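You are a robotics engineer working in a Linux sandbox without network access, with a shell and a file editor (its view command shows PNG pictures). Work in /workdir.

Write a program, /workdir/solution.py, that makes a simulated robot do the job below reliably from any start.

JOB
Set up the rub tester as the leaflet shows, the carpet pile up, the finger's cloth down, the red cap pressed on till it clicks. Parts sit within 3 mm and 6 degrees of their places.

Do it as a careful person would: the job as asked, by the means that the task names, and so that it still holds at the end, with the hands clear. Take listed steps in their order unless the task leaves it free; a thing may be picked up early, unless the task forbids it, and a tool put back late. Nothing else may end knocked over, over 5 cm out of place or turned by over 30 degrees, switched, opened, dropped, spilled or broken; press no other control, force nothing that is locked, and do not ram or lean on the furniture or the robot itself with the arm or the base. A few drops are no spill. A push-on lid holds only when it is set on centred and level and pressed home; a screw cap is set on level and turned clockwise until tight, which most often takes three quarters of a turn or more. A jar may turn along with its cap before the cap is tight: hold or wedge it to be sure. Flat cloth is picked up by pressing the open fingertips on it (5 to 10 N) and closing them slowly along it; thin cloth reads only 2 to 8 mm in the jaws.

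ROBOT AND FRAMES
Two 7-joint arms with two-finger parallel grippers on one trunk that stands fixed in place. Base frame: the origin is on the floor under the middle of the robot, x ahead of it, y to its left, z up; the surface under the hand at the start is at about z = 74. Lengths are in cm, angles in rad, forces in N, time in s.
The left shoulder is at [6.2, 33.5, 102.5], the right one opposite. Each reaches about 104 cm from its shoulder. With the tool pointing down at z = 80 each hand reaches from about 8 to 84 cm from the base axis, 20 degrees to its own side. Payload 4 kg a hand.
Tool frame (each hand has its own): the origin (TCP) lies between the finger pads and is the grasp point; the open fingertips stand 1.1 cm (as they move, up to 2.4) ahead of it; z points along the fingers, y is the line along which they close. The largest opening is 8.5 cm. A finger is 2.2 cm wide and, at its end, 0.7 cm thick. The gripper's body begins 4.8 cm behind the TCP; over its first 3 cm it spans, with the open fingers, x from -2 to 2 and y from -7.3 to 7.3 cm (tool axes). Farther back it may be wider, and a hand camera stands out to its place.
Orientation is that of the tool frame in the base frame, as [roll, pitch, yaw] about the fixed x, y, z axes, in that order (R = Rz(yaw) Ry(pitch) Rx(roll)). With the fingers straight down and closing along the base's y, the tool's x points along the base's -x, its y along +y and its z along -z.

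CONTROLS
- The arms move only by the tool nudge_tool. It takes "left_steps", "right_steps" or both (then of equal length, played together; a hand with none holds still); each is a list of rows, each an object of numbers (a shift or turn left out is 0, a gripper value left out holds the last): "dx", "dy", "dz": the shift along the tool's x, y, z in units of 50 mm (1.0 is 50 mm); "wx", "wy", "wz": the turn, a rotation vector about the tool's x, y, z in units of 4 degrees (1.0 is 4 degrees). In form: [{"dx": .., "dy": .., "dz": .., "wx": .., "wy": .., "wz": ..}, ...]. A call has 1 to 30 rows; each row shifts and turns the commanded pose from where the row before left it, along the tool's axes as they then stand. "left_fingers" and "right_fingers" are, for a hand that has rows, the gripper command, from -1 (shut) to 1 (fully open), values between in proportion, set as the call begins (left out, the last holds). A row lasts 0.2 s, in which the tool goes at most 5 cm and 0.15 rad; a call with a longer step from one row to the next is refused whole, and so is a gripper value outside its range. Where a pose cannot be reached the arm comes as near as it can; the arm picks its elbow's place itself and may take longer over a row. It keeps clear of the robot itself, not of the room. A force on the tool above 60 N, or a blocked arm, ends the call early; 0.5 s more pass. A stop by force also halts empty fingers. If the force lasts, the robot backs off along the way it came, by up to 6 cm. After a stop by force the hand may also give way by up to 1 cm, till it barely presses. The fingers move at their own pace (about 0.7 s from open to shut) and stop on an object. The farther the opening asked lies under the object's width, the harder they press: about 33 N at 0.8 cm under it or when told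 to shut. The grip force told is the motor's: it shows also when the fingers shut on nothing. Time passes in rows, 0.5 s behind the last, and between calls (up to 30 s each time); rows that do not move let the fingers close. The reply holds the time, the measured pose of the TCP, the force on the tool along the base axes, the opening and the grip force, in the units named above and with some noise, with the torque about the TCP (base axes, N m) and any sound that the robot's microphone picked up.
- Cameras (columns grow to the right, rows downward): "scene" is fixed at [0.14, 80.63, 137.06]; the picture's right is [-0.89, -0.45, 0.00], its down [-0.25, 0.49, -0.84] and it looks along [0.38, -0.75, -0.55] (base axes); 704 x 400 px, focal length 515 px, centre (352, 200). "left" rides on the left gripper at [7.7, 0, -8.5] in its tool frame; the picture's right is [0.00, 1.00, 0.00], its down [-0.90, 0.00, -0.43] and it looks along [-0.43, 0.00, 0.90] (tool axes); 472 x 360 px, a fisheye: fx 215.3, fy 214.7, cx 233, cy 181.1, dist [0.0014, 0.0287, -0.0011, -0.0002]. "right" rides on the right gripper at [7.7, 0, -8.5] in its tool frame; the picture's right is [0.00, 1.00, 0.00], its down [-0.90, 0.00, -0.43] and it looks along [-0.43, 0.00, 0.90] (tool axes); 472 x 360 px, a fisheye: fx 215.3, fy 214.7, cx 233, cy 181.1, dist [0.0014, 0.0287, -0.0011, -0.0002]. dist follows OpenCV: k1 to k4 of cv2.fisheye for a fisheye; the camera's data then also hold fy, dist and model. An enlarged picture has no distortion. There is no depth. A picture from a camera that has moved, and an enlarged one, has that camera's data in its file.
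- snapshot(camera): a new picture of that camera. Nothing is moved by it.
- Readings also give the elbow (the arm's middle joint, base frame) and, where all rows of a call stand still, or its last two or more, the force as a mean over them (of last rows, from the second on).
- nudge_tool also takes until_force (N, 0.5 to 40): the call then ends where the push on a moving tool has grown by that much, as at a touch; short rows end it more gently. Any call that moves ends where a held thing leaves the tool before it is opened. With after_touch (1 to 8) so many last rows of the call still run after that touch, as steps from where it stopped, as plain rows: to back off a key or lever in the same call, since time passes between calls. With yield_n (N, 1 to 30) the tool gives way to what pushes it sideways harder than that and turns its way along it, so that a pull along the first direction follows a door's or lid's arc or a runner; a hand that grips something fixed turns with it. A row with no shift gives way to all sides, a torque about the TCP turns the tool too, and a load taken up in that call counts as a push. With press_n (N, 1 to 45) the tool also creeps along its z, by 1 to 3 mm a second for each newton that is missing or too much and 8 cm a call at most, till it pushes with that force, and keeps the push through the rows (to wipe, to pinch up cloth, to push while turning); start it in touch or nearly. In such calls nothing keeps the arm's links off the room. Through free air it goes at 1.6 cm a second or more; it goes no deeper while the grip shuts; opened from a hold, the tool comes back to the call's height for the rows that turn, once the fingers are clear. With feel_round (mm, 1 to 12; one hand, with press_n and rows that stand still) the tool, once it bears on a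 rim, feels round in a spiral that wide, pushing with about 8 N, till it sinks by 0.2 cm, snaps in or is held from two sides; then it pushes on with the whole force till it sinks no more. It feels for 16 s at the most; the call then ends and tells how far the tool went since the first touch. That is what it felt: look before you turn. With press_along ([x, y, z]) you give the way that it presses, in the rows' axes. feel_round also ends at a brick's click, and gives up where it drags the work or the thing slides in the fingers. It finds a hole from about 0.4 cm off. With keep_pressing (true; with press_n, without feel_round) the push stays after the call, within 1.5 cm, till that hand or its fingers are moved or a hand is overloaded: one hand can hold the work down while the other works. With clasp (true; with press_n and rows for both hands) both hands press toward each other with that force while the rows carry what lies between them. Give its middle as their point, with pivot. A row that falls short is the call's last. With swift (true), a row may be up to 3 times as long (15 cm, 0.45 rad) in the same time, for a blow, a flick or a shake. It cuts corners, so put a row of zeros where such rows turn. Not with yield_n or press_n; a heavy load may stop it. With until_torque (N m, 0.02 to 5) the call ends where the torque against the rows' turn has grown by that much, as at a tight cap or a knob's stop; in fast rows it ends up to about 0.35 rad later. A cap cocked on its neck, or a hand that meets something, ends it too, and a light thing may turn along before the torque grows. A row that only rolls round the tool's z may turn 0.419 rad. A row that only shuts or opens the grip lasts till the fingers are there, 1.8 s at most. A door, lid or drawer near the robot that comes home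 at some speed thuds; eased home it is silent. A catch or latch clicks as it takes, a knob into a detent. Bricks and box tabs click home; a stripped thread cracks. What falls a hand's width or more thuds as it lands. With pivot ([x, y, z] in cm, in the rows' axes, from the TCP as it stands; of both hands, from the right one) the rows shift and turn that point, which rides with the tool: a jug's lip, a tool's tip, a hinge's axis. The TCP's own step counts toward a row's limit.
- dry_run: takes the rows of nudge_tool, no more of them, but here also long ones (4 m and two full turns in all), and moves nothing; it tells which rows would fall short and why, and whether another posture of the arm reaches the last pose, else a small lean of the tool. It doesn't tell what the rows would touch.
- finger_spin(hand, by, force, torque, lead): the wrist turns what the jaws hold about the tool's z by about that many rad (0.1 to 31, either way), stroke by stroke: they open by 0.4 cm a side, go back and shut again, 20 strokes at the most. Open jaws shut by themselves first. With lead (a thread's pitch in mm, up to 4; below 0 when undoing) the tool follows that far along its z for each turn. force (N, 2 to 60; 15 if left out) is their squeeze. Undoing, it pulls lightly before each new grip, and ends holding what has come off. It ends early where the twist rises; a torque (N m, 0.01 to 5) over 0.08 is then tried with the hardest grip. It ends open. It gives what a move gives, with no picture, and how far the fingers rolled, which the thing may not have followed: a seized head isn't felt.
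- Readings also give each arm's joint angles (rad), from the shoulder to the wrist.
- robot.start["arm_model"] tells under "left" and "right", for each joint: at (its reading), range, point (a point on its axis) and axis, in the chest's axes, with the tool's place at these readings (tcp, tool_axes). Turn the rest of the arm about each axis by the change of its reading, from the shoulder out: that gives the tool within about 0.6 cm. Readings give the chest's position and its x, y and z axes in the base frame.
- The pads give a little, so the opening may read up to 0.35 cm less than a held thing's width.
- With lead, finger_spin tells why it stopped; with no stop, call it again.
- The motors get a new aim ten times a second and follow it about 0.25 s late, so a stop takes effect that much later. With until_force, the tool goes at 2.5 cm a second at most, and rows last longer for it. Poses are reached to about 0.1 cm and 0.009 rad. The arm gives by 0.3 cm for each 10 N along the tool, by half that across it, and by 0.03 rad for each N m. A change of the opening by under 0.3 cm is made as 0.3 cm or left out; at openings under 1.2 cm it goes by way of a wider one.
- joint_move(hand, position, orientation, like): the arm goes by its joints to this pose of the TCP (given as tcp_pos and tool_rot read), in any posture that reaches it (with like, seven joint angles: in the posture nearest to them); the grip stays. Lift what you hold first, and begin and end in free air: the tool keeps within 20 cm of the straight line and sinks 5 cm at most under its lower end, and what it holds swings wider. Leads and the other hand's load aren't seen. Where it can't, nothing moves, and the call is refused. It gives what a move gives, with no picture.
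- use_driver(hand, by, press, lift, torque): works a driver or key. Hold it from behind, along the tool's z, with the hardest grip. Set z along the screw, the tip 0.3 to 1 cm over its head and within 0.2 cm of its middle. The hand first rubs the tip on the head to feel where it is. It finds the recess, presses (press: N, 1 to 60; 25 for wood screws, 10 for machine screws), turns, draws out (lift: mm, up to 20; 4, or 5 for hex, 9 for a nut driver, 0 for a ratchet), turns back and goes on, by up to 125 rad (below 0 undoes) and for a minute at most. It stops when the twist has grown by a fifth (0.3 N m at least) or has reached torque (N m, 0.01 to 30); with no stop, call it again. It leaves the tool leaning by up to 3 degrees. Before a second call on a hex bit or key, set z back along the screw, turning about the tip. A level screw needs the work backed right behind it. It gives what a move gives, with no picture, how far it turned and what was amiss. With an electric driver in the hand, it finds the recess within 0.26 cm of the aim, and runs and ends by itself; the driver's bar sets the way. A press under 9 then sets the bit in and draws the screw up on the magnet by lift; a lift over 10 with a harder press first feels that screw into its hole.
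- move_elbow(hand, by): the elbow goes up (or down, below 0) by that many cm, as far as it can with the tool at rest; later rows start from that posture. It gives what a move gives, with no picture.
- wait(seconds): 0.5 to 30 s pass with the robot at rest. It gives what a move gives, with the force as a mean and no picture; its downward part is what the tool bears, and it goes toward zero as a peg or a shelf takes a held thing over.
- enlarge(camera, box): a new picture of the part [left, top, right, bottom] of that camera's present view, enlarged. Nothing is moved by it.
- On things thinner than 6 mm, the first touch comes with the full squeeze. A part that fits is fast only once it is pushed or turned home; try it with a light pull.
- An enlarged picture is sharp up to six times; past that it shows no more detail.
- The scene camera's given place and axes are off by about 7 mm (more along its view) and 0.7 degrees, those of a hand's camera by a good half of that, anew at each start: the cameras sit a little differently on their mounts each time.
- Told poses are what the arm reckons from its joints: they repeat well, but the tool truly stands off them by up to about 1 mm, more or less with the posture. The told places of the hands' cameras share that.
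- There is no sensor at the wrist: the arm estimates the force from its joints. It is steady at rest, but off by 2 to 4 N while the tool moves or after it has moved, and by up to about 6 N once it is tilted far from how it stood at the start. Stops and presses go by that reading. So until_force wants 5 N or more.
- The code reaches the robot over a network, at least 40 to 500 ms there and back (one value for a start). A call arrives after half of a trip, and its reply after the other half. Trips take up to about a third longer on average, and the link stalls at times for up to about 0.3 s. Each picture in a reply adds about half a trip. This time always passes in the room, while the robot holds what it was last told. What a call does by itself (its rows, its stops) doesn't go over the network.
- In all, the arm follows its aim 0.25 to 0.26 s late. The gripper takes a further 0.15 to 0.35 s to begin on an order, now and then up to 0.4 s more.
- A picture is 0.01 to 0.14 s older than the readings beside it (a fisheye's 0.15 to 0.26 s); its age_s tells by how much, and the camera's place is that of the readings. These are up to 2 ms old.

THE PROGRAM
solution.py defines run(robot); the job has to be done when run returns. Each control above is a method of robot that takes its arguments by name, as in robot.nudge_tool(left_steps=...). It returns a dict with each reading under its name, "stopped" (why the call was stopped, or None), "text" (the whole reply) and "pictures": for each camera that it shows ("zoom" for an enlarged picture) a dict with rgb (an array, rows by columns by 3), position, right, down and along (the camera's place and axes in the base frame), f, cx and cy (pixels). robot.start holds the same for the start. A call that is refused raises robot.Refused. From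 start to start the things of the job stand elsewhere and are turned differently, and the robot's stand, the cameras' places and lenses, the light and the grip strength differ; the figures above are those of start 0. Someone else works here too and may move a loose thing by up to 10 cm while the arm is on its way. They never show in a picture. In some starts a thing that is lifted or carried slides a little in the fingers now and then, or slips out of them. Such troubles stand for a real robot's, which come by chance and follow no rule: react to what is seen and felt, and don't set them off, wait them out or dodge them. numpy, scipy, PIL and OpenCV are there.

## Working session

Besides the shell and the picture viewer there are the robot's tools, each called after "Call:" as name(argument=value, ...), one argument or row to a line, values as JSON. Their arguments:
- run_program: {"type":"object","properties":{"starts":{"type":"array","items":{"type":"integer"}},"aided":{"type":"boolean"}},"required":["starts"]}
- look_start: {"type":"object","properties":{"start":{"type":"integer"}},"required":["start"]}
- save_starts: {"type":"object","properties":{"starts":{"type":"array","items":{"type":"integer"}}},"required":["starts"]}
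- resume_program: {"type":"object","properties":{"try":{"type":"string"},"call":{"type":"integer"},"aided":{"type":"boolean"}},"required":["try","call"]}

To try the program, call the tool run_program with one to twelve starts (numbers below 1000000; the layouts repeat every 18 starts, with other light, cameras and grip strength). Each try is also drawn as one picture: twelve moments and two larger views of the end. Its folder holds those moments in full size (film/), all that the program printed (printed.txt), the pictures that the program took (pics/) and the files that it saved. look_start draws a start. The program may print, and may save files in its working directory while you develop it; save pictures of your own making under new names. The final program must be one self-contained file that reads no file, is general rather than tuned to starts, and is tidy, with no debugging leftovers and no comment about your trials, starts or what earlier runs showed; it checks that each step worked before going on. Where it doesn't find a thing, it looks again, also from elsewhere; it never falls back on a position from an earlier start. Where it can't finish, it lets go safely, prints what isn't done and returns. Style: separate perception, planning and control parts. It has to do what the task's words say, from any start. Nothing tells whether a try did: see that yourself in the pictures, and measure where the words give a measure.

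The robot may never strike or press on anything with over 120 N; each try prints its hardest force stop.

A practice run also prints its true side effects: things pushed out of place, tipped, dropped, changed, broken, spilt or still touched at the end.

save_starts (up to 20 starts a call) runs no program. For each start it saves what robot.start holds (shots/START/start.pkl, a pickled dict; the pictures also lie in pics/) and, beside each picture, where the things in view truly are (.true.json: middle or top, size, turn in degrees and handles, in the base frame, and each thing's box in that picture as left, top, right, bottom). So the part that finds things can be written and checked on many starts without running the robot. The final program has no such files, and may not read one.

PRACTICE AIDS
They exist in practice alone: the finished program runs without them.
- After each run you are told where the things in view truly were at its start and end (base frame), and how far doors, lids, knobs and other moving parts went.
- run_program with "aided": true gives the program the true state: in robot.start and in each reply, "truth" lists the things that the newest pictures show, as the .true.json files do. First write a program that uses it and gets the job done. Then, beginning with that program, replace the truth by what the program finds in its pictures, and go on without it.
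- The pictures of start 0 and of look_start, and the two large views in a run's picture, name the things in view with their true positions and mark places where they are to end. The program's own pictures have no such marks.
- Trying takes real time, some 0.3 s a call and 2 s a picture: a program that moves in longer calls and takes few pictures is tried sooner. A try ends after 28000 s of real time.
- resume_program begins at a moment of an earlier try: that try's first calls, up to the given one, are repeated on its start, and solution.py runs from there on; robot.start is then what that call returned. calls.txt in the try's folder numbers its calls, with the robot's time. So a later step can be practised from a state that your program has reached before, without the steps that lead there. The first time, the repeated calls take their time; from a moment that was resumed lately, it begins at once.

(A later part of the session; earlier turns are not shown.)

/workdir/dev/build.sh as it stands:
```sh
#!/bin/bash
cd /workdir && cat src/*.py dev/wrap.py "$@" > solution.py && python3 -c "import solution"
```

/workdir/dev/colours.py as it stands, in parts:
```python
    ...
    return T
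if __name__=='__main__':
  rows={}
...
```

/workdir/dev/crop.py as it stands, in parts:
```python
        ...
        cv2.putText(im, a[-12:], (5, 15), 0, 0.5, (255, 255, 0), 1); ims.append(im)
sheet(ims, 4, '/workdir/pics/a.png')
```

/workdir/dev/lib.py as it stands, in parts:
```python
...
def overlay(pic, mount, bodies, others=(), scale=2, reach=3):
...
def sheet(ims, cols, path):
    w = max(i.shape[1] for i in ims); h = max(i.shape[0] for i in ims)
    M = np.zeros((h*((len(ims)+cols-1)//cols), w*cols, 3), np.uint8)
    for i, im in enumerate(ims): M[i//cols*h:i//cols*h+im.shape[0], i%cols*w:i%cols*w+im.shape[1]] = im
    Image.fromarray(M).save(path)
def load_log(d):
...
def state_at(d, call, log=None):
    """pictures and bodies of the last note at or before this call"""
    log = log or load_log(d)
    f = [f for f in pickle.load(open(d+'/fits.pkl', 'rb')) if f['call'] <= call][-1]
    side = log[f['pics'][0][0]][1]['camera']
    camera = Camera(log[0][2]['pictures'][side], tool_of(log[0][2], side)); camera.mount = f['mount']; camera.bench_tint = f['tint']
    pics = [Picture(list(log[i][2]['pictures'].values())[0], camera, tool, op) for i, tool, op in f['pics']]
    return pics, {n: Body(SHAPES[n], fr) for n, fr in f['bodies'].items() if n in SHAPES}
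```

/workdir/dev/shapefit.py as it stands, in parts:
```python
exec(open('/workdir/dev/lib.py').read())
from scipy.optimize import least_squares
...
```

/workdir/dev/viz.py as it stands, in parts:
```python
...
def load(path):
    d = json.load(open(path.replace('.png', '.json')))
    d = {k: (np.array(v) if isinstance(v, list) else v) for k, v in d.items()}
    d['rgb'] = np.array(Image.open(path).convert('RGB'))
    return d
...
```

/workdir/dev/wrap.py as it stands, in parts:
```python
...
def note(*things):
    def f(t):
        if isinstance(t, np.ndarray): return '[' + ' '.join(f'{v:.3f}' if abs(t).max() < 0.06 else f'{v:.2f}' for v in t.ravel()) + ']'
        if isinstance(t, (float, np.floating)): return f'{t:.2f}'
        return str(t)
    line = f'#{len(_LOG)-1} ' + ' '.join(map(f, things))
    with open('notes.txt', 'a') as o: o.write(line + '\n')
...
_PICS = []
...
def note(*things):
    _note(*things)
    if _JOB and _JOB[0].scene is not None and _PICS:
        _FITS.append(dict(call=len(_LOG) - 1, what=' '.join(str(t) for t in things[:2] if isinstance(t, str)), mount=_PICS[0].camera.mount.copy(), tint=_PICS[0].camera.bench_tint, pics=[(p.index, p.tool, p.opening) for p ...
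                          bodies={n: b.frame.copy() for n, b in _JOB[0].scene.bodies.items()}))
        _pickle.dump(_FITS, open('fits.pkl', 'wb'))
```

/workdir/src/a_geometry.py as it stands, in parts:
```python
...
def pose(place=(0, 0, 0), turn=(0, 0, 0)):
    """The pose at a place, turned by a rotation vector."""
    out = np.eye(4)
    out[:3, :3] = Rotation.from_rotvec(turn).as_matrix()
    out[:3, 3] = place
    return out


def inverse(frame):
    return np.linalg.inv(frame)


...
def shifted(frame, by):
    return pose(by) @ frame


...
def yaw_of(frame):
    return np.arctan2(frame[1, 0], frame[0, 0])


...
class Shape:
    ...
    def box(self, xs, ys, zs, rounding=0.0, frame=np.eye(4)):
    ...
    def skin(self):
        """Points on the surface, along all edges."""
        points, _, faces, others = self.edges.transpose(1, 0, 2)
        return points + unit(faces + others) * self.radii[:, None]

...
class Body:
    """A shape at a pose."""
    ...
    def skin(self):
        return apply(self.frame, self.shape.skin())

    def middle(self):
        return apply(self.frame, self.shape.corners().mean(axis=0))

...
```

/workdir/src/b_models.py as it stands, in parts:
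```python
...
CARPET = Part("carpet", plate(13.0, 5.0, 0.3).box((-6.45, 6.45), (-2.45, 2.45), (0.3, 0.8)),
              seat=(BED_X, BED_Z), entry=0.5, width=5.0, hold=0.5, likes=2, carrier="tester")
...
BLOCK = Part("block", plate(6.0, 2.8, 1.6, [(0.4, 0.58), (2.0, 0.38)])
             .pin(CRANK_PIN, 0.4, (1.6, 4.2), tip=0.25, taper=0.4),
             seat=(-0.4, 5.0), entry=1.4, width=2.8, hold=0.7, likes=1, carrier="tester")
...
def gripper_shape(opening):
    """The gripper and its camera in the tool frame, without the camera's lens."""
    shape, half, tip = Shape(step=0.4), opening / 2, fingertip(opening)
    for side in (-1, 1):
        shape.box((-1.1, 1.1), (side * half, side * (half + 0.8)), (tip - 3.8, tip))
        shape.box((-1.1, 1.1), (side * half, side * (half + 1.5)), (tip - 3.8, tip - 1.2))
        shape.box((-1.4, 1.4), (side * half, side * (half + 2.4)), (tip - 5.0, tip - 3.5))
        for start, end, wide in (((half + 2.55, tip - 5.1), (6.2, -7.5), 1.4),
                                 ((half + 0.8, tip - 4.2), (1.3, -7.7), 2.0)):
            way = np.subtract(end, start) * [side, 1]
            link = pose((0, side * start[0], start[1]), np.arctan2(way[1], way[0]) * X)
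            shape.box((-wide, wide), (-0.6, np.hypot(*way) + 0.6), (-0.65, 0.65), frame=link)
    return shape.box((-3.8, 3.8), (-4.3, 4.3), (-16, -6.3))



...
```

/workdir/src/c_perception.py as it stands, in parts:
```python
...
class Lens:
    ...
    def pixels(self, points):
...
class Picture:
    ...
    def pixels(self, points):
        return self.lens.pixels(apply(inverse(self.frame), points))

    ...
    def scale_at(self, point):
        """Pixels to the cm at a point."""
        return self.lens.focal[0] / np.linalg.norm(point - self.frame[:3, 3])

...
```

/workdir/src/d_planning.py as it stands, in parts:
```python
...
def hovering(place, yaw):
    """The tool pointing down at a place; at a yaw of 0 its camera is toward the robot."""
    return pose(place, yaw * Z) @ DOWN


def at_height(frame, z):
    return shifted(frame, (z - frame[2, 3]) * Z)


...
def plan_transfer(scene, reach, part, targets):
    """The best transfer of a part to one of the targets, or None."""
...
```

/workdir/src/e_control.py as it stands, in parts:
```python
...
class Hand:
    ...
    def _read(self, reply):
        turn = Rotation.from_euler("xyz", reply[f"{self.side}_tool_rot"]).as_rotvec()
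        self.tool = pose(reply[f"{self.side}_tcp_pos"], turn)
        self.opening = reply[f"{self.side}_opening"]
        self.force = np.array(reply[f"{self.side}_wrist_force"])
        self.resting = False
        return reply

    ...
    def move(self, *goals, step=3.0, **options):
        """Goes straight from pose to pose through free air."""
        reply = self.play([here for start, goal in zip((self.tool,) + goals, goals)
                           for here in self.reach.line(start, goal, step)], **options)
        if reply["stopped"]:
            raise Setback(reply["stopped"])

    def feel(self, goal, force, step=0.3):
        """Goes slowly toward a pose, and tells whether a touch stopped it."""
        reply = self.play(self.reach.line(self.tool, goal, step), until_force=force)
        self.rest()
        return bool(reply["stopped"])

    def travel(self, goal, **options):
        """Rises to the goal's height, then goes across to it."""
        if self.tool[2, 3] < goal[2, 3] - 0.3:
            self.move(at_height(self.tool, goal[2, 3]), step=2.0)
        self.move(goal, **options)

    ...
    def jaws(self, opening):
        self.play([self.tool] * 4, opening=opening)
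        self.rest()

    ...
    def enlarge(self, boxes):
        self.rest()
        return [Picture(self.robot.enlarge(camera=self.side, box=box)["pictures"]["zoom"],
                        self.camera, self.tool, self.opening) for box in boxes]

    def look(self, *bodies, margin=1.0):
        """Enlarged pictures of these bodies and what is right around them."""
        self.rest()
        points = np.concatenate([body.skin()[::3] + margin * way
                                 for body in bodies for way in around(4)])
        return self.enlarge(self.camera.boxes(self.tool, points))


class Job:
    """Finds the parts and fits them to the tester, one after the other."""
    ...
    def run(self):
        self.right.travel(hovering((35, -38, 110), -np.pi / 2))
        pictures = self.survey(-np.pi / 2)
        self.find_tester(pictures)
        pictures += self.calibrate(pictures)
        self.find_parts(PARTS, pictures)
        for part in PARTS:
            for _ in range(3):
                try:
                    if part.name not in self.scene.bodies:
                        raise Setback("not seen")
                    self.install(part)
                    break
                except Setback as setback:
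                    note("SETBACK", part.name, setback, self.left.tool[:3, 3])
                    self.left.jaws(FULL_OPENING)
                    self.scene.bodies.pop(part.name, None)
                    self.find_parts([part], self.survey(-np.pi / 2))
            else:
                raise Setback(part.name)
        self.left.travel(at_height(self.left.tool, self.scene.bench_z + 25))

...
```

Call:
run_program(
  starts=[15,17,19,20,21,22],
  aided=true,
)

```text
start 15: the program ran to its end; ended at 280 s after 174 calls; force stops 0; side effects: none; picture: runs/012_start15/film.png
truly, at the start (base frame, cm): purple carpet specimen middle [50.2, 1.5, 74.5], turned -121.0 degrees; hold-down frame middle [55.3, -14.2, 74.4], turned 29.0 degrees; crank block middle [56.7, 37.7, 76.1], turned -89.0 degrees; rubbing arm middle [39.9, 23.6, 74.5], turned 80.0 degrees; rubbing finger middle [54.5, 17.8, 77.8], turned -71.0 degrees; blue ring weight middle [49.3, 15.4, 75.1], turned -102.0 degrees; red retaining cap middle [55.7, 29.3, 75.2], turned 133.0 degrees; green tube plug middle [38.6, -25.3, 74.7], turned 179.0 degrees; green tube plug middle [46.6, -25.3, 74.7], turned 179.0 degrees; yellow tube plug middle [54.6, -25.3, 74.7], turned 179.0 degrees
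truly, at the end (base frame, cm): purple carpet specimen middle [50.2, 1.5, 74.5], turned -121.0 degrees; hold-down frame middle [55.3, -14.2, 74.4], turned 29.0 degrees; crank block middle [56.7, 37.7, 76.1], turned -89.0 degrees; rubbing arm middle [58.0, 17.3, 78.1], turned -146.0 degrees; rubbing finger middle [52.2, 9.6, 74.8], turned -131.0 degrees; blue ring weight middle [55.6, 12.3, 75.1], turned -97.0 degrees; red retaining cap middle [58.1, 29.6, 80.2], turned 164.0 degrees; leaflet middle [88.0, 23.0, 87.3], turned -83.0 degrees; blue tube plug middle [42.6, -43.3, 74.7], turned 179.0 degrees; green tube plug middle [38.6, -25.3, 74.7], turned 179.0 degrees; blue tube plug middle [50.6, -43.3, 74.7], turned 179.0 degrees; green tube plug middle [46.6, -25.3, 74.7], turned 179.0 degrees; yellow tube plug middle [54.6, -25.3, 74.7], turned 179.0 degrees

start 17: the program ran to its end; ended at 198 s after 145 calls; force stops 0; side effects: none; picture: runs/012_start17/film.png
truly, at the start (base frame, cm): purple carpet specimen middle [38.0, -11.5, 74.5], turned 159.0 degrees; hold-down frame middle [31.5, 4.3, 74.4], turned 124.0 degrees; crank block middle [39.4, 29.0, 76.1], turned -114.0 degrees; rubbing arm middle [31.5, 34.0, 74.5], turned -80.0 degrees; rubbing finger middle [39.3, 19.5, 77.8], turned -69.0 degrees; blue ring weight middle [44.0, 10.9, 75.1], turned -85.0 degrees; red retaining cap middle [47.0, 41.3, 75.2], turned -55.0 degrees; green tube plug middle [36.6, -25.3, 74.7], turned 179.0 degrees; yellow tube plug middle [44.6, -25.3, 74.7], turned 179.0 degrees; green tube plug middle [28.6, -25.3, 74.7], turned 179.0 degrees
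truly, at the end (base frame, cm): purple carpet specimen middle [38.0, -11.5, 74.5], turned 159.0 degrees; hold-down frame middle [31.5, 4.3, 74.4], turned 123.0 degrees; crank block middle [40.2, 29.3, 76.1], turned -126.0 degrees; rubbing arm middle [37.1, 30.1, 75.5], turned -95.0 degrees; rubbing finger middle [41.3, -1.5, 74.8], turned 51.0 degrees; blue ring weight middle [52.2, 9.0, 78.1], turned -27.0 degrees; red retaining cap middle [47.0, 41.3, 75.2], turned -55.0 degrees; leaflet middle [76.6, 18.5, 87.3], turned -88.0 degrees; blue tube plug middle [32.6, -43.3, 74.7], turned 179.0 degrees; blue tube plug middle [40.6, -43.3, 74.7], turned 179.0 degrees; green tube plug middle [36.6, -25.3, 74.7], turned 179.0 degrees; green tube plug middle [28.6, -25.3, 74.7], turned 179.0 degrees; yellow tube plug middle [44.6, -25.3, 74.7], turned 179.0 degrees

start 19: the program ran to its end; ended at 220 s after 164 calls; force stops 0; side effects: none; picture: runs/012_start19/film.png
truly, at the start (base frame, cm): purple carpet specimen middle [44.2, -1.6, 74.5], turned 149.0 degrees; hold-down frame middle [43.1, 13.4, 74.4], turned -24.0 degrees; crank block middle [47.8, 43.7, 76.1], turned -102.0 degrees; rubbing arm middle [36.4, 39.8, 74.5], turned 97.0 degrees; rubbing finger middle [49.5, 26.8, 77.8], turned -114.0 degrees; blue ring weight middle [58.9, 41.3, 75.1], turned 72.0 degrees; red retaining cap middle [36.3, 24.8, 75.2], turned -177.0 degrees; green tube plug middle [33.6, -20.3, 74.7], turned 179.0 degrees; green tube plug middle [41.6, -20.3, 74.7], turned 179.0 degrees; yellow tube plug middle [49.6, -20.3, 74.7], turned 179.0 degrees
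truly, at the end (base frame, cm): purple carpet specimen middle [44.2, -1.6, 74.5], turned 149.0 degrees; hold-down frame middle [43.1, 13.4, 74.4], turned -24.0 degrees; crank block middle [47.8, 43.7, 76.1], turned -102.0 degrees; rubbing arm middle [45.4, 28.6, 74.5], turned -110.0 degrees; rubbing finger middle [58.1, 16.9, 78.0], turned -122.0 degrees; blue ring weight middle [58.8, 27.4, 80.1], turned 69.0 degrees; red retaining cap middle [50.1, 26.0, 75.2], turned 4.0 degrees; leaflet middle [81.5, 17.4, 87.3], turned -90.0 degrees; blue tube plug middle [37.6, -38.3, 74.7], turned 179.0 degrees; blue tube plug middle [45.6, -38.3, 74.7], turned 179.0 degrees; green tube plug middle [33.6, -20.3, 74.7], turned 179.0 degrees; green tube plug middle [41.6, -20.3, 74.7], turned 179.0 degrees; yellow tube plug middle [49.6, -20.3, 74.7], turned 179.0 degrees

start 20: the program ran to its end; ended at 32 s after 27 calls; force stops 0; side effects: none; picture: runs/012_start20/film.png
truly, at the start (base frame, cm): purple carpet specimen middle [56.7, -9.5, 74.5], turned -65.0 degrees; hold-down frame middle [43.4, -1.9, 74.4], turned 93.0 degrees; crank block middle [47.6, 40.2, 76.1], turned 69.0 degrees; rubbing arm middle [41.0, 32.4, 74.5], turned -96.0 degrees; rubbing finger middle [46.9, 19.2, 77.8], turned -73.0 degrees; blue ring weight middle [56.2, 38.3, 75.1], turned -59.0 degrees; red retaining cap middle [39.2, 15.3, 75.2], turned -124.0 degrees; green tube plug middle [38.6, -25.3, 74.7], turned 179.0 degrees; green tube plug middle [46.6, -25.3, 74.7], turned 179.0 degrees
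truly, at the end (base frame, cm): purple carpet specimen middle [56.7, -9.5, 74.5], turned -65.0 degrees; hold-down frame middle [43.4, -1.9, 74.4], turned 93.0 degrees; crank block middle [47.6, 40.2, 76.1], turned 69.0 degrees; rubbing arm middle [41.0, 32.4, 74.5], turned -96.0 degrees; rubbing finger middle [46.9, 19.2, 77.8], turned -73.0 degrees; blue ring weight middle [56.2, 38.3, 75.1], turned -59.0 degrees; red retaining cap middle [39.2, 15.3, 75.2], turned -124.0 degrees; leaflet middle [81.4, 5.9, 87.3], turned -97.0 degrees; blue tube plug middle [42.6, -43.3, 74.7], turned 179.0 degrees; green tube plug middle [38.6, -25.3, 74.7], turned 179.0 degrees; green tube plug middle [46.6, -25.3, 74.7], turned 179.0 degrees; blue tube plug middle [50.6, -43.3, 74.7], turned 179.0 degrees; yellow tube plug middle [54.6, -25.3, 74.7], turned 179.0 degrees
Not done: the tester's bed isn't where it was seen

start 21: the program ran to its end; ended at 231 s after 160 calls; force stops 0; side effects: none; picture: runs/012_start21/film.png
truly, at the start (base frame, cm): purple carpet specimen middle [54.1, -3.0, 74.5], turned -16.0 degrees; hold-down frame middle [39.5, 14.2, 74.4], turned -7.0 degrees; crank block middle [40.7, 43.5, 76.1], turned -26.0 degrees; rubbing arm middle [32.3, 32.9, 74.5], turned -89.0 degrees; rubbing finger middle [41.7, 21.3, 77.8], turned -89.0 degrees; blue ring weight middle [57.7, 52.1, 75.1], turned 71.0 degrees; red retaining cap middle [45.7, 22.3, 75.2], turned -153.0 degrees; green tube plug middle [33.6, -15.3, 74.7], turned 179.0 degrees; green tube plug middle [41.6, -15.3, 74.7], turned 179.0 degrees; yellow tube plug middle [49.6, -15.3, 74.7], turned 179.0 degrees
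truly, at the end (base frame, cm): purple carpet specimen middle [54.1, -3.0, 74.5], turned -16.0 degrees; hold-down frame middle [39.5, 14.2, 74.4], turned -7.0 degrees; crank block middle [40.7, 43.5, 76.1], turned -26.0 degrees; rubbing arm middle [40.8, 31.7, 75.4], turned -89.0 degrees; rubbing finger middle [48.7, 16.9, 74.8], turned 44.0 degrees; blue ring weight middle [54.5, 27.3, 78.1], turned -134.0 degrees; red retaining cap middle [49.8, 21.7, 75.4], turned 147.0 degrees; blue tube plug middle [37.6, -33.3, 74.7], turned 179.0 degrees; leaflet middle [79.5, 21.8, 87.3], turned -84.0 degrees; blue tube plug middle [45.6, -33.3, 74.7], turned 179.0 degrees; green tube plug middle [33.6, -15.3, 74.7], turned 179.0 degrees; green tube plug middle [41.6, -15.3, 74.7], turned 179.0 degrees; yellow tube plug middle [49.6, -15.3, 74.7], turned 179.0 degrees

start 22: the program ran to its end; ended at 213 s after 144 calls; force stops 0; side effects: none; picture: runs/012_start22/film.png
truly, at the start (base frame, cm): purple carpet specimen middle [38.2, 11.8, 74.5], turned 116.0 degrees; hold-down frame middle [40.8, -8.5, 74.4], turned -154.0 degrees; crank block middle [53.4, 38.2, 76.1], turned -78.0 degrees; rubbing arm middle [32.1, 45.1, 74.5], turned 79.0 degrees; rubbing finger middle [38.4, 26.5, 77.8], turned -103.0 degrees; blue ring weight middle [28.9, 14.9, 75.1], turned -89.0 degrees; red retaining cap middle [29.1, 5.6, 75.2], turned 109.0 degrees; green tube plug middle [36.6, -25.3, 74.7], turned 179.0 degrees; yellow tube plug middle [44.6, -25.3, 74.7], turned 179.0 degrees; green tube plug middle [28.6, -25.3, 74.7], turned 179.0 degrees; leaflet middle [75.8, 3.3, 87.3], turned -87.0 degrees
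truly, at the end (base frame, cm): purple carpet specimen middle [38.2, 11.8, 74.5], turned 117.0 degrees; hold-down frame middle [40.8, -8.5, 74.4], turned -154.0 degrees; crank block middle [53.4, 38.2, 76.1], turned -78.0 degrees; rubbing arm middle [49.5, 23.4, 79.5], turned -93.0 degrees; rubbing finger middle [40.6, 16.4, 75.2], turned -76.0 degrees; blue ring weight middle [39.7, 12.4, 76.1], turned -71.0 degrees; red retaining cap middle [35.2, -2.1, 75.2], turned 122.0 degrees; leaflet middle [75.8, 3.3, 87.3], turned -87.0 degrees; blue tube plug middle [32.6, -43.3, 74.7], turned 179.0 degrees; blue tube plug middle [40.6, -43.3, 74.7], turned 179.0 degrees; green tube plug middle [36.6, -25.3, 74.7], turned 179.0 degrees; green tube plug middle [28.6, -25.3, 74.7], turned 179.0 degrees; yellow tube plug middle [44.6, -25.3, 74.7], turned 179.0 degrees
```

```bash
cd /workdir; for d in runs/012_*; do echo == $d; grep -E 'SETBACK|truth|CRASH' $d/notes.txt | cut -c1-110; done
```

```text
== runs/012_start15
#65 truth finger [52.2, 9.6, 74.8] -131.00 90 [73.7, 75.9] tester [63.50 27.03]
#100 truth cap [58.1, 29.6, 80.2] 164.00 0 [79.0, 81.5] tester [63.50 27.03]
#136 truth weight [55.6, 12.3, 75.1] -97.00 0 [74.0, 76.2] tester [63.50 27.03]
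#172 truth arm [58.0, 17.3, 78.1] -146.00 17 [75.4, 80.9] tester [63.50 27.03]
== runs/012_start17
#63 truth finger [41.3, -1.5, 74.8] 51.00 90 [74.0, 75.6] tester [53.49 26.96]
#71 SETBACK cap the cap isn't where it was seen
#83 truth cap [47.0, 41.3, 75.2] -55.00 0 [74.0, 76.5] tester [53.49 26.96]
#109 truth weight [52.2, 9.0, 78.1] -27.00 0 [77.0, 79.2] tester [53.49 26.96]
#143 truth arm [37.1, 30.1, 75.5] -95.00 54 [74.0, 77.0] tester [53.49 26.96]
== runs/012_start19
#66 truth finger [58.1, 16.9, 78.0] -122.00 98 [76.4, 79.6] tester [58.50 31.95]
#92 truth cap [50.1, 26.0, 75.2] 4.00 87 [73.5, 76.8] tester [58.50 31.95]
#126 truth weight [58.8, 27.4, 80.1] 69.00 0 [79.0, 81.2] tester [58.50 31.95]
#162 truth arm [45.4, 28.6, 74.5] -110.00 0 [74.0, 75.0] tester [58.50 31.95]
== runs/012_start20
== runs/012_start21
#64 truth finger [48.7, 16.8, 74.8] 44.00 90 [73.8, 75.8] tester [58.52 37.00]
#89 truth cap [49.8, 21.7, 75.4] 147.00 152 [73.5, 77.2] tester [58.52 37.00]
#123 truth weight [54.5, 27.3, 78.1] -134.00 180 [77.0, 79.2] tester [58.52 37.00]
#158 truth arm [40.8, 31.7, 75.4] -89.00 5 [74.0, 76.7] tester [58.52 37.00]
== runs/012_start22
#61 truth finger [40.6, 16.4, 75.2] -76.00 83 [73.7, 76.7] tester [53.52 26.97]
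#67 SETBACK cap the cap isn't where it was seen
#78 truth cap [35.2, -2.1, 75.2] 122.00 0 [74.0, 76.5] tester [53.52 26.97]
#109 truth weight [39.7, 12.4, 76.1] -71.00 0 [75.0, 77.2] tester [53.52 26.97]
#142 truth arm [49.5, 23.4, 79.5] -93.00 0 [79.0, 80.0] tester [53.52 26.97]
```

```bash
cd /workdir && cat > dev/drops.py <<'E'
exec(open('/workdir/dev/lib.py').read())
def drop_cases():
    out = []
    for d in sorted(glob.glob('/workdir/runs/01[12]_*')):
        if not os.path.exists(d+'/fits.pkl'): continue
        fs = [f for f in pickle.load(open(d+'/fits.pkl', 'rb')) if f['what'].startswith('views')]
        if not fs: continue
        log = load_log(d)
        for f in fs:
            name = f['what'].split()[1]
            pics, bodies = state_at(d, f['call'], log)
            t = [t for i, _, _ in f['pics'] for t in log[i][2].get('truth', []) if name in t['name']]
            if t: out.append((d[-7:], name, pics, bodies, t[-1], f))
    return out
if __name__ == '__main__':
    ims = []
    for tag, name, pics, bodies, t, f in drop_cases():
        if name not in sys.argv[1:]: continue
        c = np.array(t['centre'])
        for half in (pics[:2], pics[2:]):
            p = min(half, key=lambda p: np.linalg.norm(p.pixels(c)-236))
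            k = 118/(p.scale_at(c)*(max(t['size'])/2+2))
            im = cv2.getRectSubPix(overlay(p, p.camera.mount, [], scale=k), (236, 236), tuple(map(float, p.pixels(c)*k)))
            cv2.putText(im, tag+name, (5, 15), 0, 0.45, (255, 255, 0), 1); ims.append(im)
    sheet(ims, 6, '/workdir/pics/a.png')
E
python3 dev/drops.py finger cap weight arm; cat runs/012_start20/notes.txt; tail -12 runs/012_start20/calls.txt | cut -c1-200
```

```text
#3 TEXT left hand out of reach, approached as far as the arm can: row 10 (row 10: joint 6, 7 at its end (1 is at the shoulder); short by 0.5 cm and 0.105 rad)
#7 TEXT left hand out of reach, approached as far as the arm can: row 9 (row 9: joint 6, 7 at its end (1 is at the shoulder); short by 0.8 cm and 0.017 rad)
#11 TEXT left hand out of reach, approached as far as the arm can: row 2 (row 2: joint 1, 7 at its end (1 is at the shoulder); short by 1.8 cm and 0.0 rad)
#16 TEXT left hand out of reach, approached as far as the arm can: row 1 (row 1: joint 1, 6, 7 at its end (1 is at the shoulder); short by 2.0 cm and 0.017 rad)
#19 TEXT left hand out of reach, approached as far as the arm can: row 1 (row 1: joint 1, 6, 7 at its end (1 is at the shoulder); short by 2.5 cm and 0.0 rad)
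#20 TEXT left hand out of reach, approached as far as the arm can: row 1 (row 1: joint 1, 6, 7 at its end (1 is at the shoulder); short by 2.6 cm and 0.0 rad)
#21 TEXT left hand out of reach, approached as far as the arm can: row 7 (row 7: joint 1, 6, 7 at its end (1 is at the shoulder); short by 0.4 cm and 0.0 rad)
#22 TEXT left hand out of reach, approached as far as the arm can: row 6 (row 6: joint 1, 6, 7 at its end (1 is at the shoulder); short by 0.4 cm and 0.0 rad)
#23 TEXT left hand out of reach, approached as far as the arm can: row 6 (row 6: joint 1, 6, 7 at its end (1 is at the shoulder); short by 0.4 cm and 0.0 rad)
#24 TEXT left hand out of reach, approached as far as the arm can: row 6 (row 6: joint 1, 6, 7 at its end (1 is at the shoulder); short by 0.4 cm and 0.017 rad)
#25 TEXT left hand out of reach, approached as far as the arm can: row 5 (row 5: joint 1, 6, 7 at its end (1 is at the shoulder); short by 0.3 cm and 0.0 rad)
#27 cpu 1.56
16 17.3 s nudge_tool
17 18.4 s wait
18 18.4 s enlarge
19 20.1 s nudge_tool
20 20.8 s nudge_tool
21 22.8 s nudge_tool
22 24.6 s nudge_tool
23 26.4 s nudge_tool
24 28.1 s nudge_tool
25 29.7 s nudge_tool
26 30.8 s wait
27 31.8 s wait
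```

View /workdir/pics/a.png

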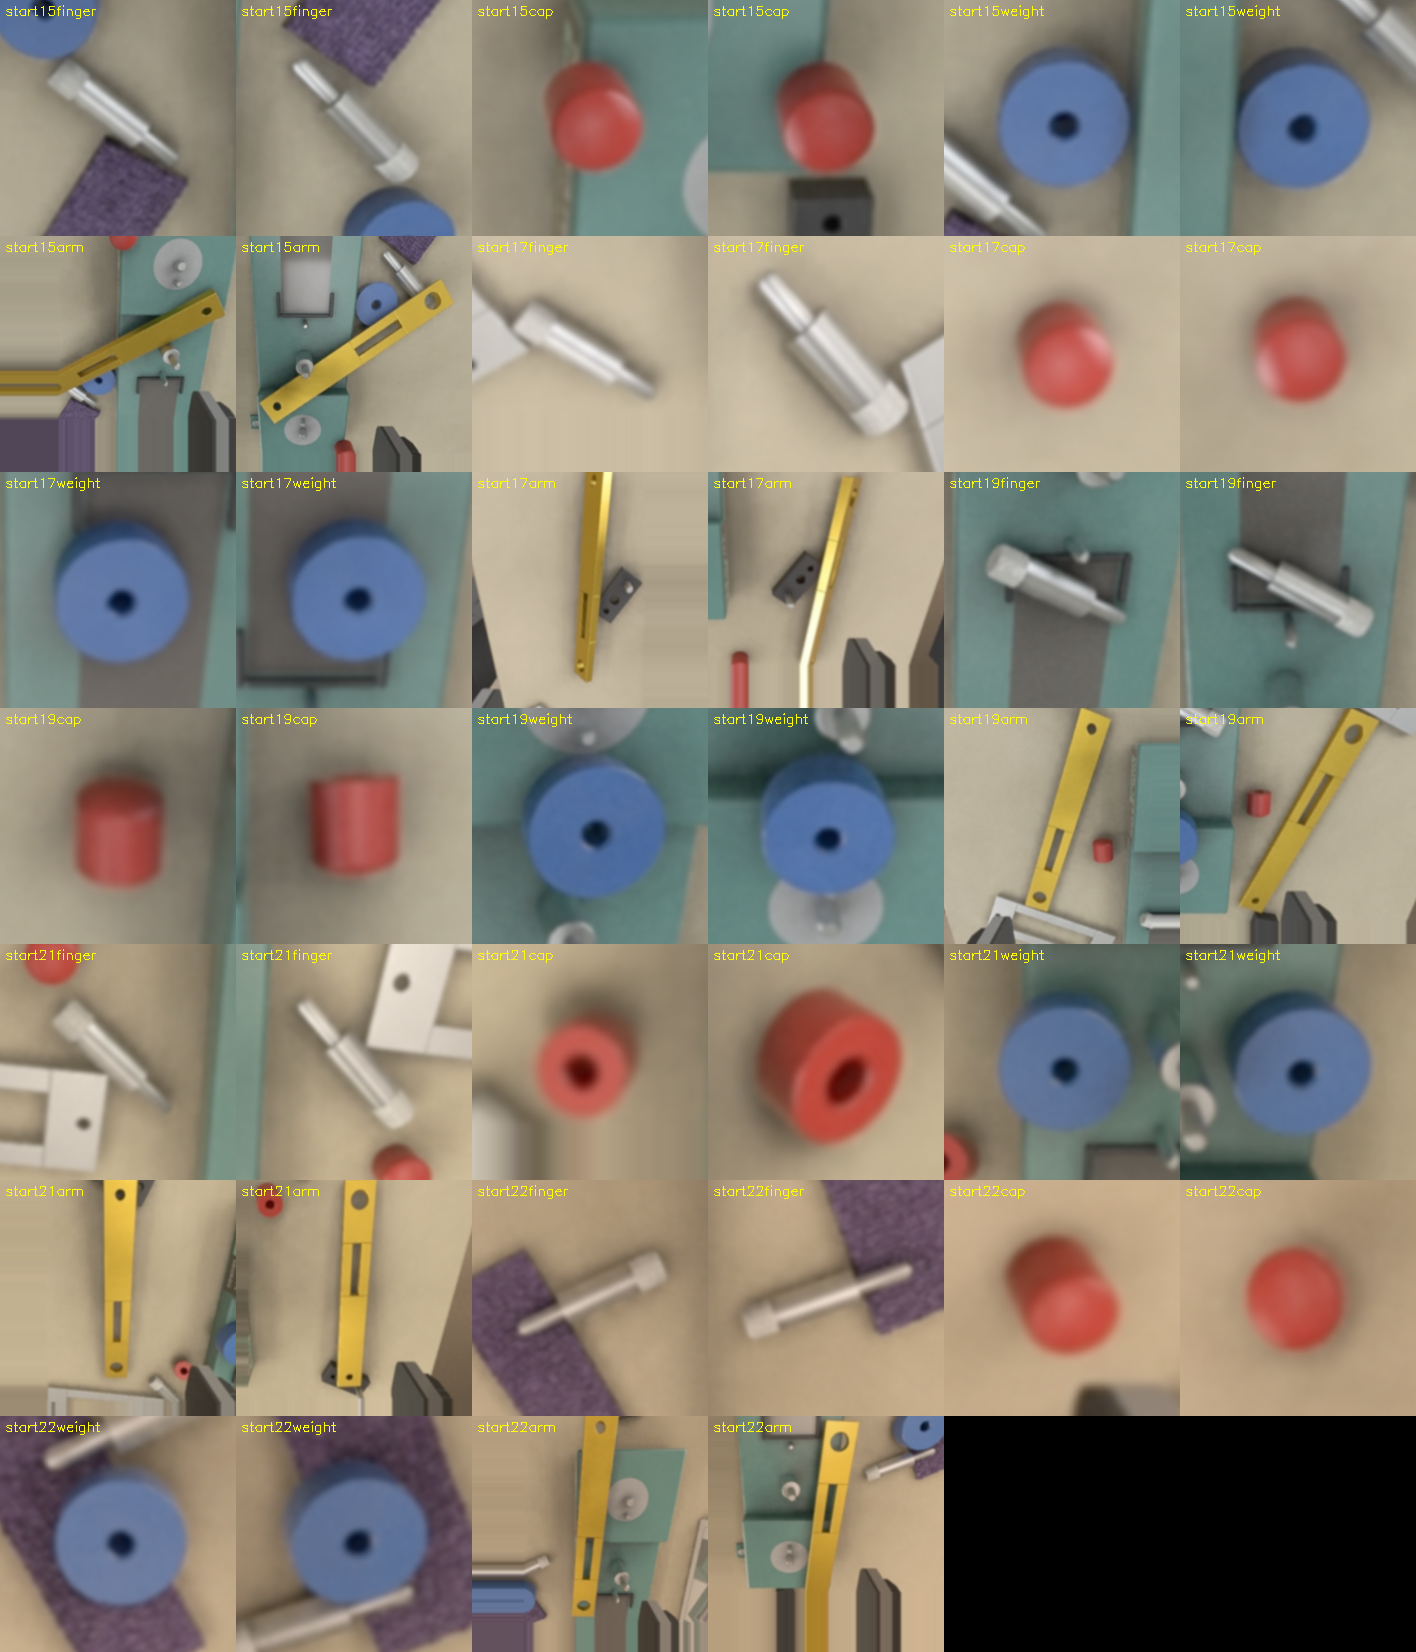

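```bash
cd /workdir && python3 - <<'E'
import pickle,glob,numpy as np
for d in sorted(glob.glob('runs/01[012]_*')):
    log=pickle.load(open(d+'/log.pkl','rb')); s=log[0][2]
    r=[e[2] for e in log[1:] if 'left_joint angles' in e[2]]
    print(d[5:],s['left_tcp_pos'],s['left_tool_rot'],s['left_joint angles'],'->',r[2]['left_joint angles'],'R',s['right_tcp_pos'],s['right_joint angles'][::6],s['chest position'])
s=log[0][2]['arm_model']; print(s['left']); print(s['right'])
J=np.array([e[2]['left_joint angles'] for d in glob.glob('runs/010_*') for e in pickle.load(open(d+'/log.pkl','rb')) if 'left_joint angles' in e[2]]); print(J.min(0),J.max(0))
print(r[0]['right_joint angles'],r[0]['right_tcp_pos'])
E
```

```text
010_start1 [43.53, 55.84, 110.06] [-3.142, 0.0, -3.142] [-0.063, 0.34, 0.723, 1.337, -0.223, 1.545, -2.381] -> [0.22, 0.23, 0.307, 1.792, -0.075, 1.127, -1.461] R [37.61, -0.64, 108.04] [0.784, 2.344] [0.01, 0.01, 102.5]
010_start2 [47.01, 46.58, 107.31] [-3.142, 0.0, -3.138] [0.182, 0.33, 0.721, 1.442, -0.216, 1.452, -2.608] -> [0.258, 0.236, 0.354, 1.789, -0.089, 1.138, -1.443] R [37.6, -2.04, 105.21] [0.724, 2.347] [-0.02, -0.01, 102.49]
010_start3 [48.9, 46.65, 109.45] [-3.141, 0.0, 3.14] [0.112, 0.36, 0.642, 1.318, -0.213, 1.532, -2.634] -> [0.197, 0.229, 0.284, 1.791, -0.075, 1.131, -1.454] R [37.51, -2.74, 105.59] [0.719, 2.36] [-0.03, -0.02, 102.47]
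010_start4 [48.19, 60.24, 103.69] [3.141, 0.0, 3.142] [-0.26, 0.499, 0.538, 1.279, -0.251, 1.428, -2.361] -> [0.082, 0.229, 0.134, 1.787, -0.031, 1.127, -1.511] R [37.55, 2.39, 105.45] [0.894, 2.33] [0.01, 0.01, 102.49]
011_start10 [44.37, 40.35, 107.03] [-3.141, 0.0, 3.141] [0.668, 0.309, 1.168, 1.587, -0.286, 1.436, -2.62] -> [0.552, 0.269, 0.742, 1.801, -0.201, 1.15, -1.311] R [37.43, -3.37, 107.64] [0.67, 2.358] [0.0, -0.0, 102.48]
011_start11 [50.81, 37.48, 103.18] [-3.142, 0.0, 3.142] [0.49, 0.442, 0.906, 1.491, -0.349, 1.379, -2.705] -> [0.412, 0.246, 0.553, 1.796, -0.141, 1.141, -1.384] R [37.47, -3.36, 107.61] [0.67, 2.356] [-0.01, -0.03, 102.47]
011_start12 [42.9, 45.73, 111.93] [-3.14, 0.0, 3.141] [0.19, 0.197, 0.67, 1.438, -0.124, 1.55, -2.669] -> [0.244, 0.232, 0.333, 1.794, -0.077, 1.127, -1.457] R [37.59, -0.41, 102.39] [0.794, 2.342] [0.01, -0.01, 102.47]
011_start13 [44.73, 60.51, 105.49] [-3.141, 0.0, -3.14] [-0.311, 0.417, 0.487, 1.335, -0.194, 1.435, -2.354] -> [0.031, 0.232, 0.075, 1.784, -0.021, 1.129, -1.517] R [37.15, 5.84, 99.41] [0.899, 2.255] [0.01, -0.01, 102.49]
011_start14 [43.92, 44.78, 108.93] [3.142, 0.0, -3.14] [0.497, 0.297, 1.093, 1.513, -0.262, 1.491, -2.545] -> [0.51, 0.255, 0.675, 1.801, -0.171, 1.147, -1.347] R [37.63, 0.21, 102.84] [0.787, 2.325] [0.0, 0.01, 102.5]
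011_start7 [48.22, 48.19, 109.63] [-3.142, 0.001, 3.14] [0.298, 0.435, 1.045, 1.326, -0.374, 1.583, -2.442] -> [0.48, 0.253, 0.641, 1.801, -0.168, 1.143, -1.354] R [37.64, 0.83, 105.99] [0.813, 2.325] [-0.01, -0.0, 102.5]
011_start8 [49.45, 56.65, 106.81] [-3.142, 0.0, -3.141] [-0.141, 0.48, 0.62, 1.227, -0.271, 1.517, -2.421] -> [0.154, 0.229, 0.223, 1.791, -0.052, 1.131, -1.484] R [37.35, -4.5, 102.23] [0.62, 2.358] [-0.0, 0.0, 102.49]
011_start9 [47.7, 40.74, 102.56] [3.14, 0.0, -3.142] [0.518, 0.408, 1.025, 1.595, -0.354, 1.34, -2.59] -> [0.476, 0.253, 0.639, 1.798, -0.166, 1.145, -1.353] R [44.74, -10.6, 106.31] [0.262, 2.498] [0.01, 0.01, 102.49]
012_start15 [41.67, 41.9, 112.2] [3.141, 0.0, 3.141] [0.124, 0.126, 0.436, 1.489, -0.052, 1.538, -2.831] -> [0.117, 0.232, 0.178, 1.789, -0.044, 1.129, -1.494] R [37.56, -2.41, 103.09] [0.716, 2.351] [-0.02, -0.01, 102.49]
012_start17 [44.72, 50.21, 112.19] [-3.14, 0.005, -3.14] [0.145, 0.307, 0.822, 1.332, -0.229, 1.595, -2.494] -> [0.312, 0.237, 0.424, 1.796, -0.108, 1.131, -1.421] R [37.62, -0.8, 103.69] [0.744, 2.328] [0.01, -0.01, 102.48]
012_start19 [45.31, 52.16, 102.64] [-3.142, -0.002, 3.14] [0.0, 0.361, 0.648, 1.541, -0.22, 1.314, -2.466] -> [0.185, 0.229, 0.262, 1.792, -0.063, 1.126, -1.47] R [37.49, 3.2, 101.63] [0.85, 2.292] [0.01, 0.0, 102.48]
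012_start20 [46.1, 35.12, 107.9] [-3.142, 0.0, 3.142] [2.169, -0.735, 1.408, 1.531, 0.731, 1.71, 2.45] -> [2.363, -1.218, 0.974, 1.735, 1.07, 2.051, 3.063] R [37.64, -0.89, 108.74] [0.799, 2.354] [0.02, -0.0, 102.48]
012_start21 [42.54, 53.24, 108.3] [3.142, 0.0, -3.141] [-0.091, 0.269, 0.567, 1.457, -0.145, 1.456, -2.484] -> [0.115, 0.227, 0.183, 1.794, -0.047, 1.122, -1.485] R [37.37, 4.2, 108.37] [0.925, 2.306] [-0.0, 0.01, 102.46]
012_start22 [44.28, 52.82, 106.03] [-3.141, 0.0, -3.141] [-0.066, 0.314, 0.579, 1.477, -0.173, 1.401, -2.489] -> [0.127, 0.229, 0.195, 1.791, -0.051, 1.129, -1.485] R [37.62, -0.58, 101.46] [0.785, 2.342] [0.01, -0.01, 102.48]
{'at': [-0.06702, 0.31433, 0.5791, 1.4769, -0.17261, 1.4008, -2.48919], 'range': [[-3.05433, 3.05433], [-2.19911, 2.19911], [-3.05433, 3.05433], [0.03491, 2.53073], [-3.05433, 3.05433], [-2.04204, 2.04204], [-3.05433, 3.05433]], 'point': [[6.0, 33.0, -12.84], [5.96, 33.54, 0.0], [12.41, 34.61, 20.01], [19.27, 34.53, 39.91], [35.96, 46.5, 36.29], [44.26, 52.83, 34.5], [44.28, 52.82, 17.75]], 'axis': [[0.0, 0.0, -1.0], [-0.0669, 0.9978, 0.0], [0.3085, 0.0207, 0.951], [-0.5753, 0.8002, 0.1692], [0.7831, 0.5986, -0.1686], [-0.6073, 0.7945, -0.0001], [0.0005, 0.0003, -1.0]], 'slides': [False, False, False, False, False, False, False], 'tcp': [44.29, 52.82, 3.55], 'tool_axes': [[-1.0, -0.0002, -0.0005], [-0.0002, 1.0, 0.0003], [0.0005, 0.0003, -1.0]]}
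{'at': [0.78592, 0.37071, -0.01326, 1.49959, 0.00524, 1.27025, 2.34223], 'range': [[-3.05433, 3.05433], [-2.19911, 2.19911], [-3.05433, 3.05433], [0.03491, 2.53073], [-3.05433, 3.05433], [-2.04204, 2.04204], [-3.05433, 3.05433]], 'point': [[6.0, -33.0, -12.84], [6.38, -33.38, 0.0], [12.22, -28.44, 19.61], [17.15, -22.6, 39.22], [30.57, -7.87, 33.08], [37.61, -0.6, 29.95], [37.62, -0.58, 13.21]], 'axis': [[0.0, 0.0, 1.0], [-0.7075, 0.7068, 0.0], [-0.256, -0.2563, -0.9321], [-0.7161, 0.698, 0.0048], [-0.6659, -0.6852, 0.295], [-0.7172, 0.6969, -0.0003], [-0.001, -0.0006, 1.0]], 'slides': [False, False, False, False, False, False, False], 'tcp': [37.63, -0.57, -1.0], 'tool_axes': [[-1.0, -0.0004, -0.001], [-0.0004, 1.0, 0.0006], [0.001, 0.0006, -1.0]]}
[-1.203  0.15  -0.976  0.819 -0.572  0.148 -2.634] [0.984 1.124 0.723 2.461 0.946 1.545 1.637]
[0.775, 0.335, -0.03, 1.278, 0.01, 1.527, 2.339] [37.62, -0.64, 110.0]
```

```bash
cd /workdir && python3 - <<'E'
s=open('src/e_control.py').read()
s=s.replace('''        self.right.travel(hovering((35, -38, 110), -np.pi / 2))
''','''        self.right.unwind(hovering((35, -38, 110), -np.pi / 2))
        self.left.unwind(hovering((44, 34, 106), -np.pi / 2))
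''')
s=s.replace('''    def feel(self''','''    def unwind(self, goal):
        """Goes to a pose by its joints, into the posture with the elbow up and the wrist free."""
        roll = {"left": -1.5, "right": 1.5}[self.side]
        angles = Rotation.from_matrix(goal[:3, :3]).as_euler("xyz")
        self._read(self.robot.joint_move(
            hand=self.side, position=goal[:3, 3].tolist(), orientation=angles.tolist(),
            like=[0.0, 0.2, 0.0, 1.7, 0.0, 1.3, roll]))

    def feel(self''')
open('src/e_control.py','w').write(s)
s=open('src/b_models.py').read()
s=s.replace("    return shape.box((-3.8, 3.8), (-4.3, 4.3), (-16, -6.3))","    return shape.box((-3.8, 3.8), (-4.3, 4.3), (-16, -6.3))")
open('src/b_models.py','w').write(s)
E
python3 - <<'E'
import pickle
log=pickle.load(open('/workdir/runs/012_start22/log.pkl','rb')); print(log[3][2]['right_joint angles'],log[3][2]['right_tcp_pos'])
E
cat > dev/h_flip.py <<'E'

def _install(self, part):
    hand, scene = self.left, self.scene
    if part not in (CARPET, BLOCK): return
    here = scene.bodies[part.name].frame
    def rest(turn):
        f = here @ pose(turn=turn); b = Body(part.shape, f)
        f = shifted(f, scene.bodies[part.name].middle() - b.middle())
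        return shifted(f, (scene.bench_z + 0.3 - Body(part.shape, f).skin()[:, 2].min()) * Z)
    ts = [rest(s * 2.05 * Y) for s in (1, -1)]
    t = plan_transfer(scene, hand.reach, part, ts)
    if t is None: note('no flip', part.name); return
    take, put = t.start @ t.grasp, t.target @ t.grasp
    note('flip', part.name, t.grasp[:3, 3], take[:3, 2], put[:3, 2])
    hand.travel(at_height(take, scene.bench_z + 16), opening=t.opening)
    hand.move(shifted(take, 3 * Z)); note('feel', hand.feel(take, 8)); hand.jaws(part.width - 1); note('grip', hand.opening)
    hand.move(at_height(take, scene.bench_z + 14)); hand.move(at_height(put, scene.bench_z + 14))
    _PICS[:] = hand.look(Body(part.shape, hand.tool @ inverse(t.grasp))); scene.bodies[part.name] = Body(part.shape, hand.tool @ inverse(t.grasp)); note('heldflip', part.name)
    note('put', hand.feel(put, 6), hand.tool[:3, 3] - put[:3, 3]); hand.jaws(8.5); hand.move(at_height(hand.tool, scene.bench_z + 20))
    spot = here[:3, 3]; pics = []; first = len(_LOG); y0 = yaw_of(scene.origin)
    for yaw, dx in ((y0, -5), (y0 + np.pi, 3)):
        hand.travel(hovering((spot[0] + dx, spot[1], scene.bench_z + 20), yaw) @ pose(2 * X))
        pics += hand.enlarge([[50, 10, 270, 230], [196, 10, 416, 230]])
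    _PICS[:] = pics; scene.bodies.pop(part.name); note('views', part.name)
Job.install = _install
E
dev/build.sh dev/h_flip.py
```

```text
[0.258, -0.056, 0.407, 1.735, 0.023, 1.463, 1.716] [34.99, -37.96, 110.02]
```

Call:
run_program(
  starts=[20,29,31],
  aided=true,
)

```text
start 20: the program ran to its end; ended at 68 s after 32 calls; force stops 0; side effects: none; picture: runs/013_start20/film.png
truly, at the start (base frame, cm): purple carpet specimen middle [56.7, -9.5, 74.5], turned -65.0 degrees; hold-down frame middle [43.4, -1.9, 74.4], turned 93.0 degrees; crank block middle [47.6, 40.2, 76.1], turned 69.0 degrees; rubbing arm middle [41.0, 32.4, 74.5], turned -96.0 degrees; rubbing finger middle [46.9, 19.2, 77.8], turned -73.0 degrees; blue ring weight middle [56.2, 38.3, 75.1], turned -59.0 degrees; red retaining cap middle [39.2, 15.3, 75.2], turned -124.0 degrees; green tube plug middle [38.6, -25.3, 74.7], turned 179.0 degrees; green tube plug middle [46.6, -25.3, 74.7], turned 179.0 degrees
truly, at the end (base frame, cm): purple carpet specimen middle [56.7, -9.5, 74.5], turned -65.0 degrees; hold-down frame middle [43.4, -1.9, 74.4], turned 93.0 degrees; crank block middle [47.6, 40.2, 76.1], turned 69.0 degrees; rubbing arm middle [41.0, 32.4, 74.5], turned -96.0 degrees; rubbing finger middle [46.9, 19.2, 77.8], turned -73.0 degrees; blue ring weight middle [56.2, 38.3, 75.1], turned -59.0 degrees; red retaining cap middle [39.2, 15.3, 75.2], turned -124.0 degrees; leaflet middle [81.4, 5.9, 87.3], turned -97.0 degrees; blue tube plug middle [42.6, -43.3, 74.7], turned 179.0 degrees; green tube plug middle [38.6, -25.3, 74.7], turned 179.0 degrees; blue tube plug middle [50.6, -43.3, 74.7], turned 179.0 degrees; green tube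 plug middle [46.6, -25.3, 74.7], turned 179.0 degrees; yellow tube plug middle [54.6, -25.3, 74.7], turned 179.0 degrees

start 29: the program ran to its end; ended at 230 s after 108 calls; force stops 0; side effects: none; picture: runs/013_start29/film.png
truly, at the start (base frame, cm): purple carpet specimen middle [53.5, -3.9, 74.5], turned 91.0 degrees; hold-down frame middle [42.9, -1.0, 74.4], turned -88.0 degrees; crank block middle [48.4, 25.9, 76.1], turned 41.0 degrees; rubbing arm middle [48.3, 43.2, 74.5], turned 72.0 degrees; rubbing finger middle [54.3, 23.6, 77.8], turned -86.0 degrees; blue ring weight middle [54.7, 14.3, 75.1], turned 48.0 degrees; red retaining cap middle [48.2, 14.0, 75.2], turned -120.0 degrees; green tube plug middle [43.6, -25.3, 74.7], turned 179.0 degrees; green tube plug middle [51.6, -25.3, 74.7], turned 179.0 degrees; yellow tube plug middle [59.6, -25.3, 74.7], turned 179.0 degrees
truly, at the end (base frame, cm): purple carpet specimen middle [53.7, -0.7, 74.5], turned 87.0 degrees; hold-down frame middle [42.9, -1.0, 74.4], turned -88.0 degrees; crank block middle [49.8, 27.5, 77.0], turned -137.0 degrees; rubbing arm middle [48.3, 43.2, 74.5], turned 72.0 degrees; rubbing finger middle [54.3, 23.6, 77.8], turned -86.0 degrees; blue ring weight middle [54.7, 14.3, 75.1], turned 48.0 degrees; red retaining cap middle [48.2, 14.0, 75.2], turned -120.0 degrees; blue tube plug middle [47.6, -43.3, 74.7], turned 179.0 degrees; green tube plug middle [43.6, -25.3, 74.7], turned 179.0 degrees; green tube plug middle [51.6, -25.3, 74.7], turned 179.0 degrees; blue tube plug middle [55.6, -43.3, 74.7], turned 179.0 degrees; leaflet middle [90.9, 16.4, 87.3], turned -91.0 degrees; yellow tube plug middle [59.6, -25.3, 74.7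], turned 179.0 degrees

start 31: the program ran to its end; ended at 108 s after 61 calls; force stops 0; side effects: none; picture: runs/013_start31/film.png
truly, at the start (base frame, cm): purple carpet specimen middle [46.4, 0.9, 74.5], turned -117.0 degrees; hold-down frame middle [35.5, 5.9, 74.4], turned -82.0 degrees; crank block middle [44.3, 43.5, 76.1], turned 80.0 degrees; rubbing arm middle [34.2, 28.4, 74.5], turned -84.0 degrees; rubbing finger middle [49.6, 30.9, 77.8], turned -100.0 degrees; blue ring weight middle [44.0, 16.2, 75.1], turned -18.0 degrees; red retaining cap middle [43.2, 27.6, 75.2], turned -117.0 degrees; green tube plug middle [33.6, -20.3, 74.7], turned 179.0 degrees; green tube plug middle [41.6, -20.3, 74.7], turned 179.0 degrees; yellow tube plug middle [49.6, -20.3, 74.7], turned 179.0 degrees
truly, at the end (base frame, cm):
```

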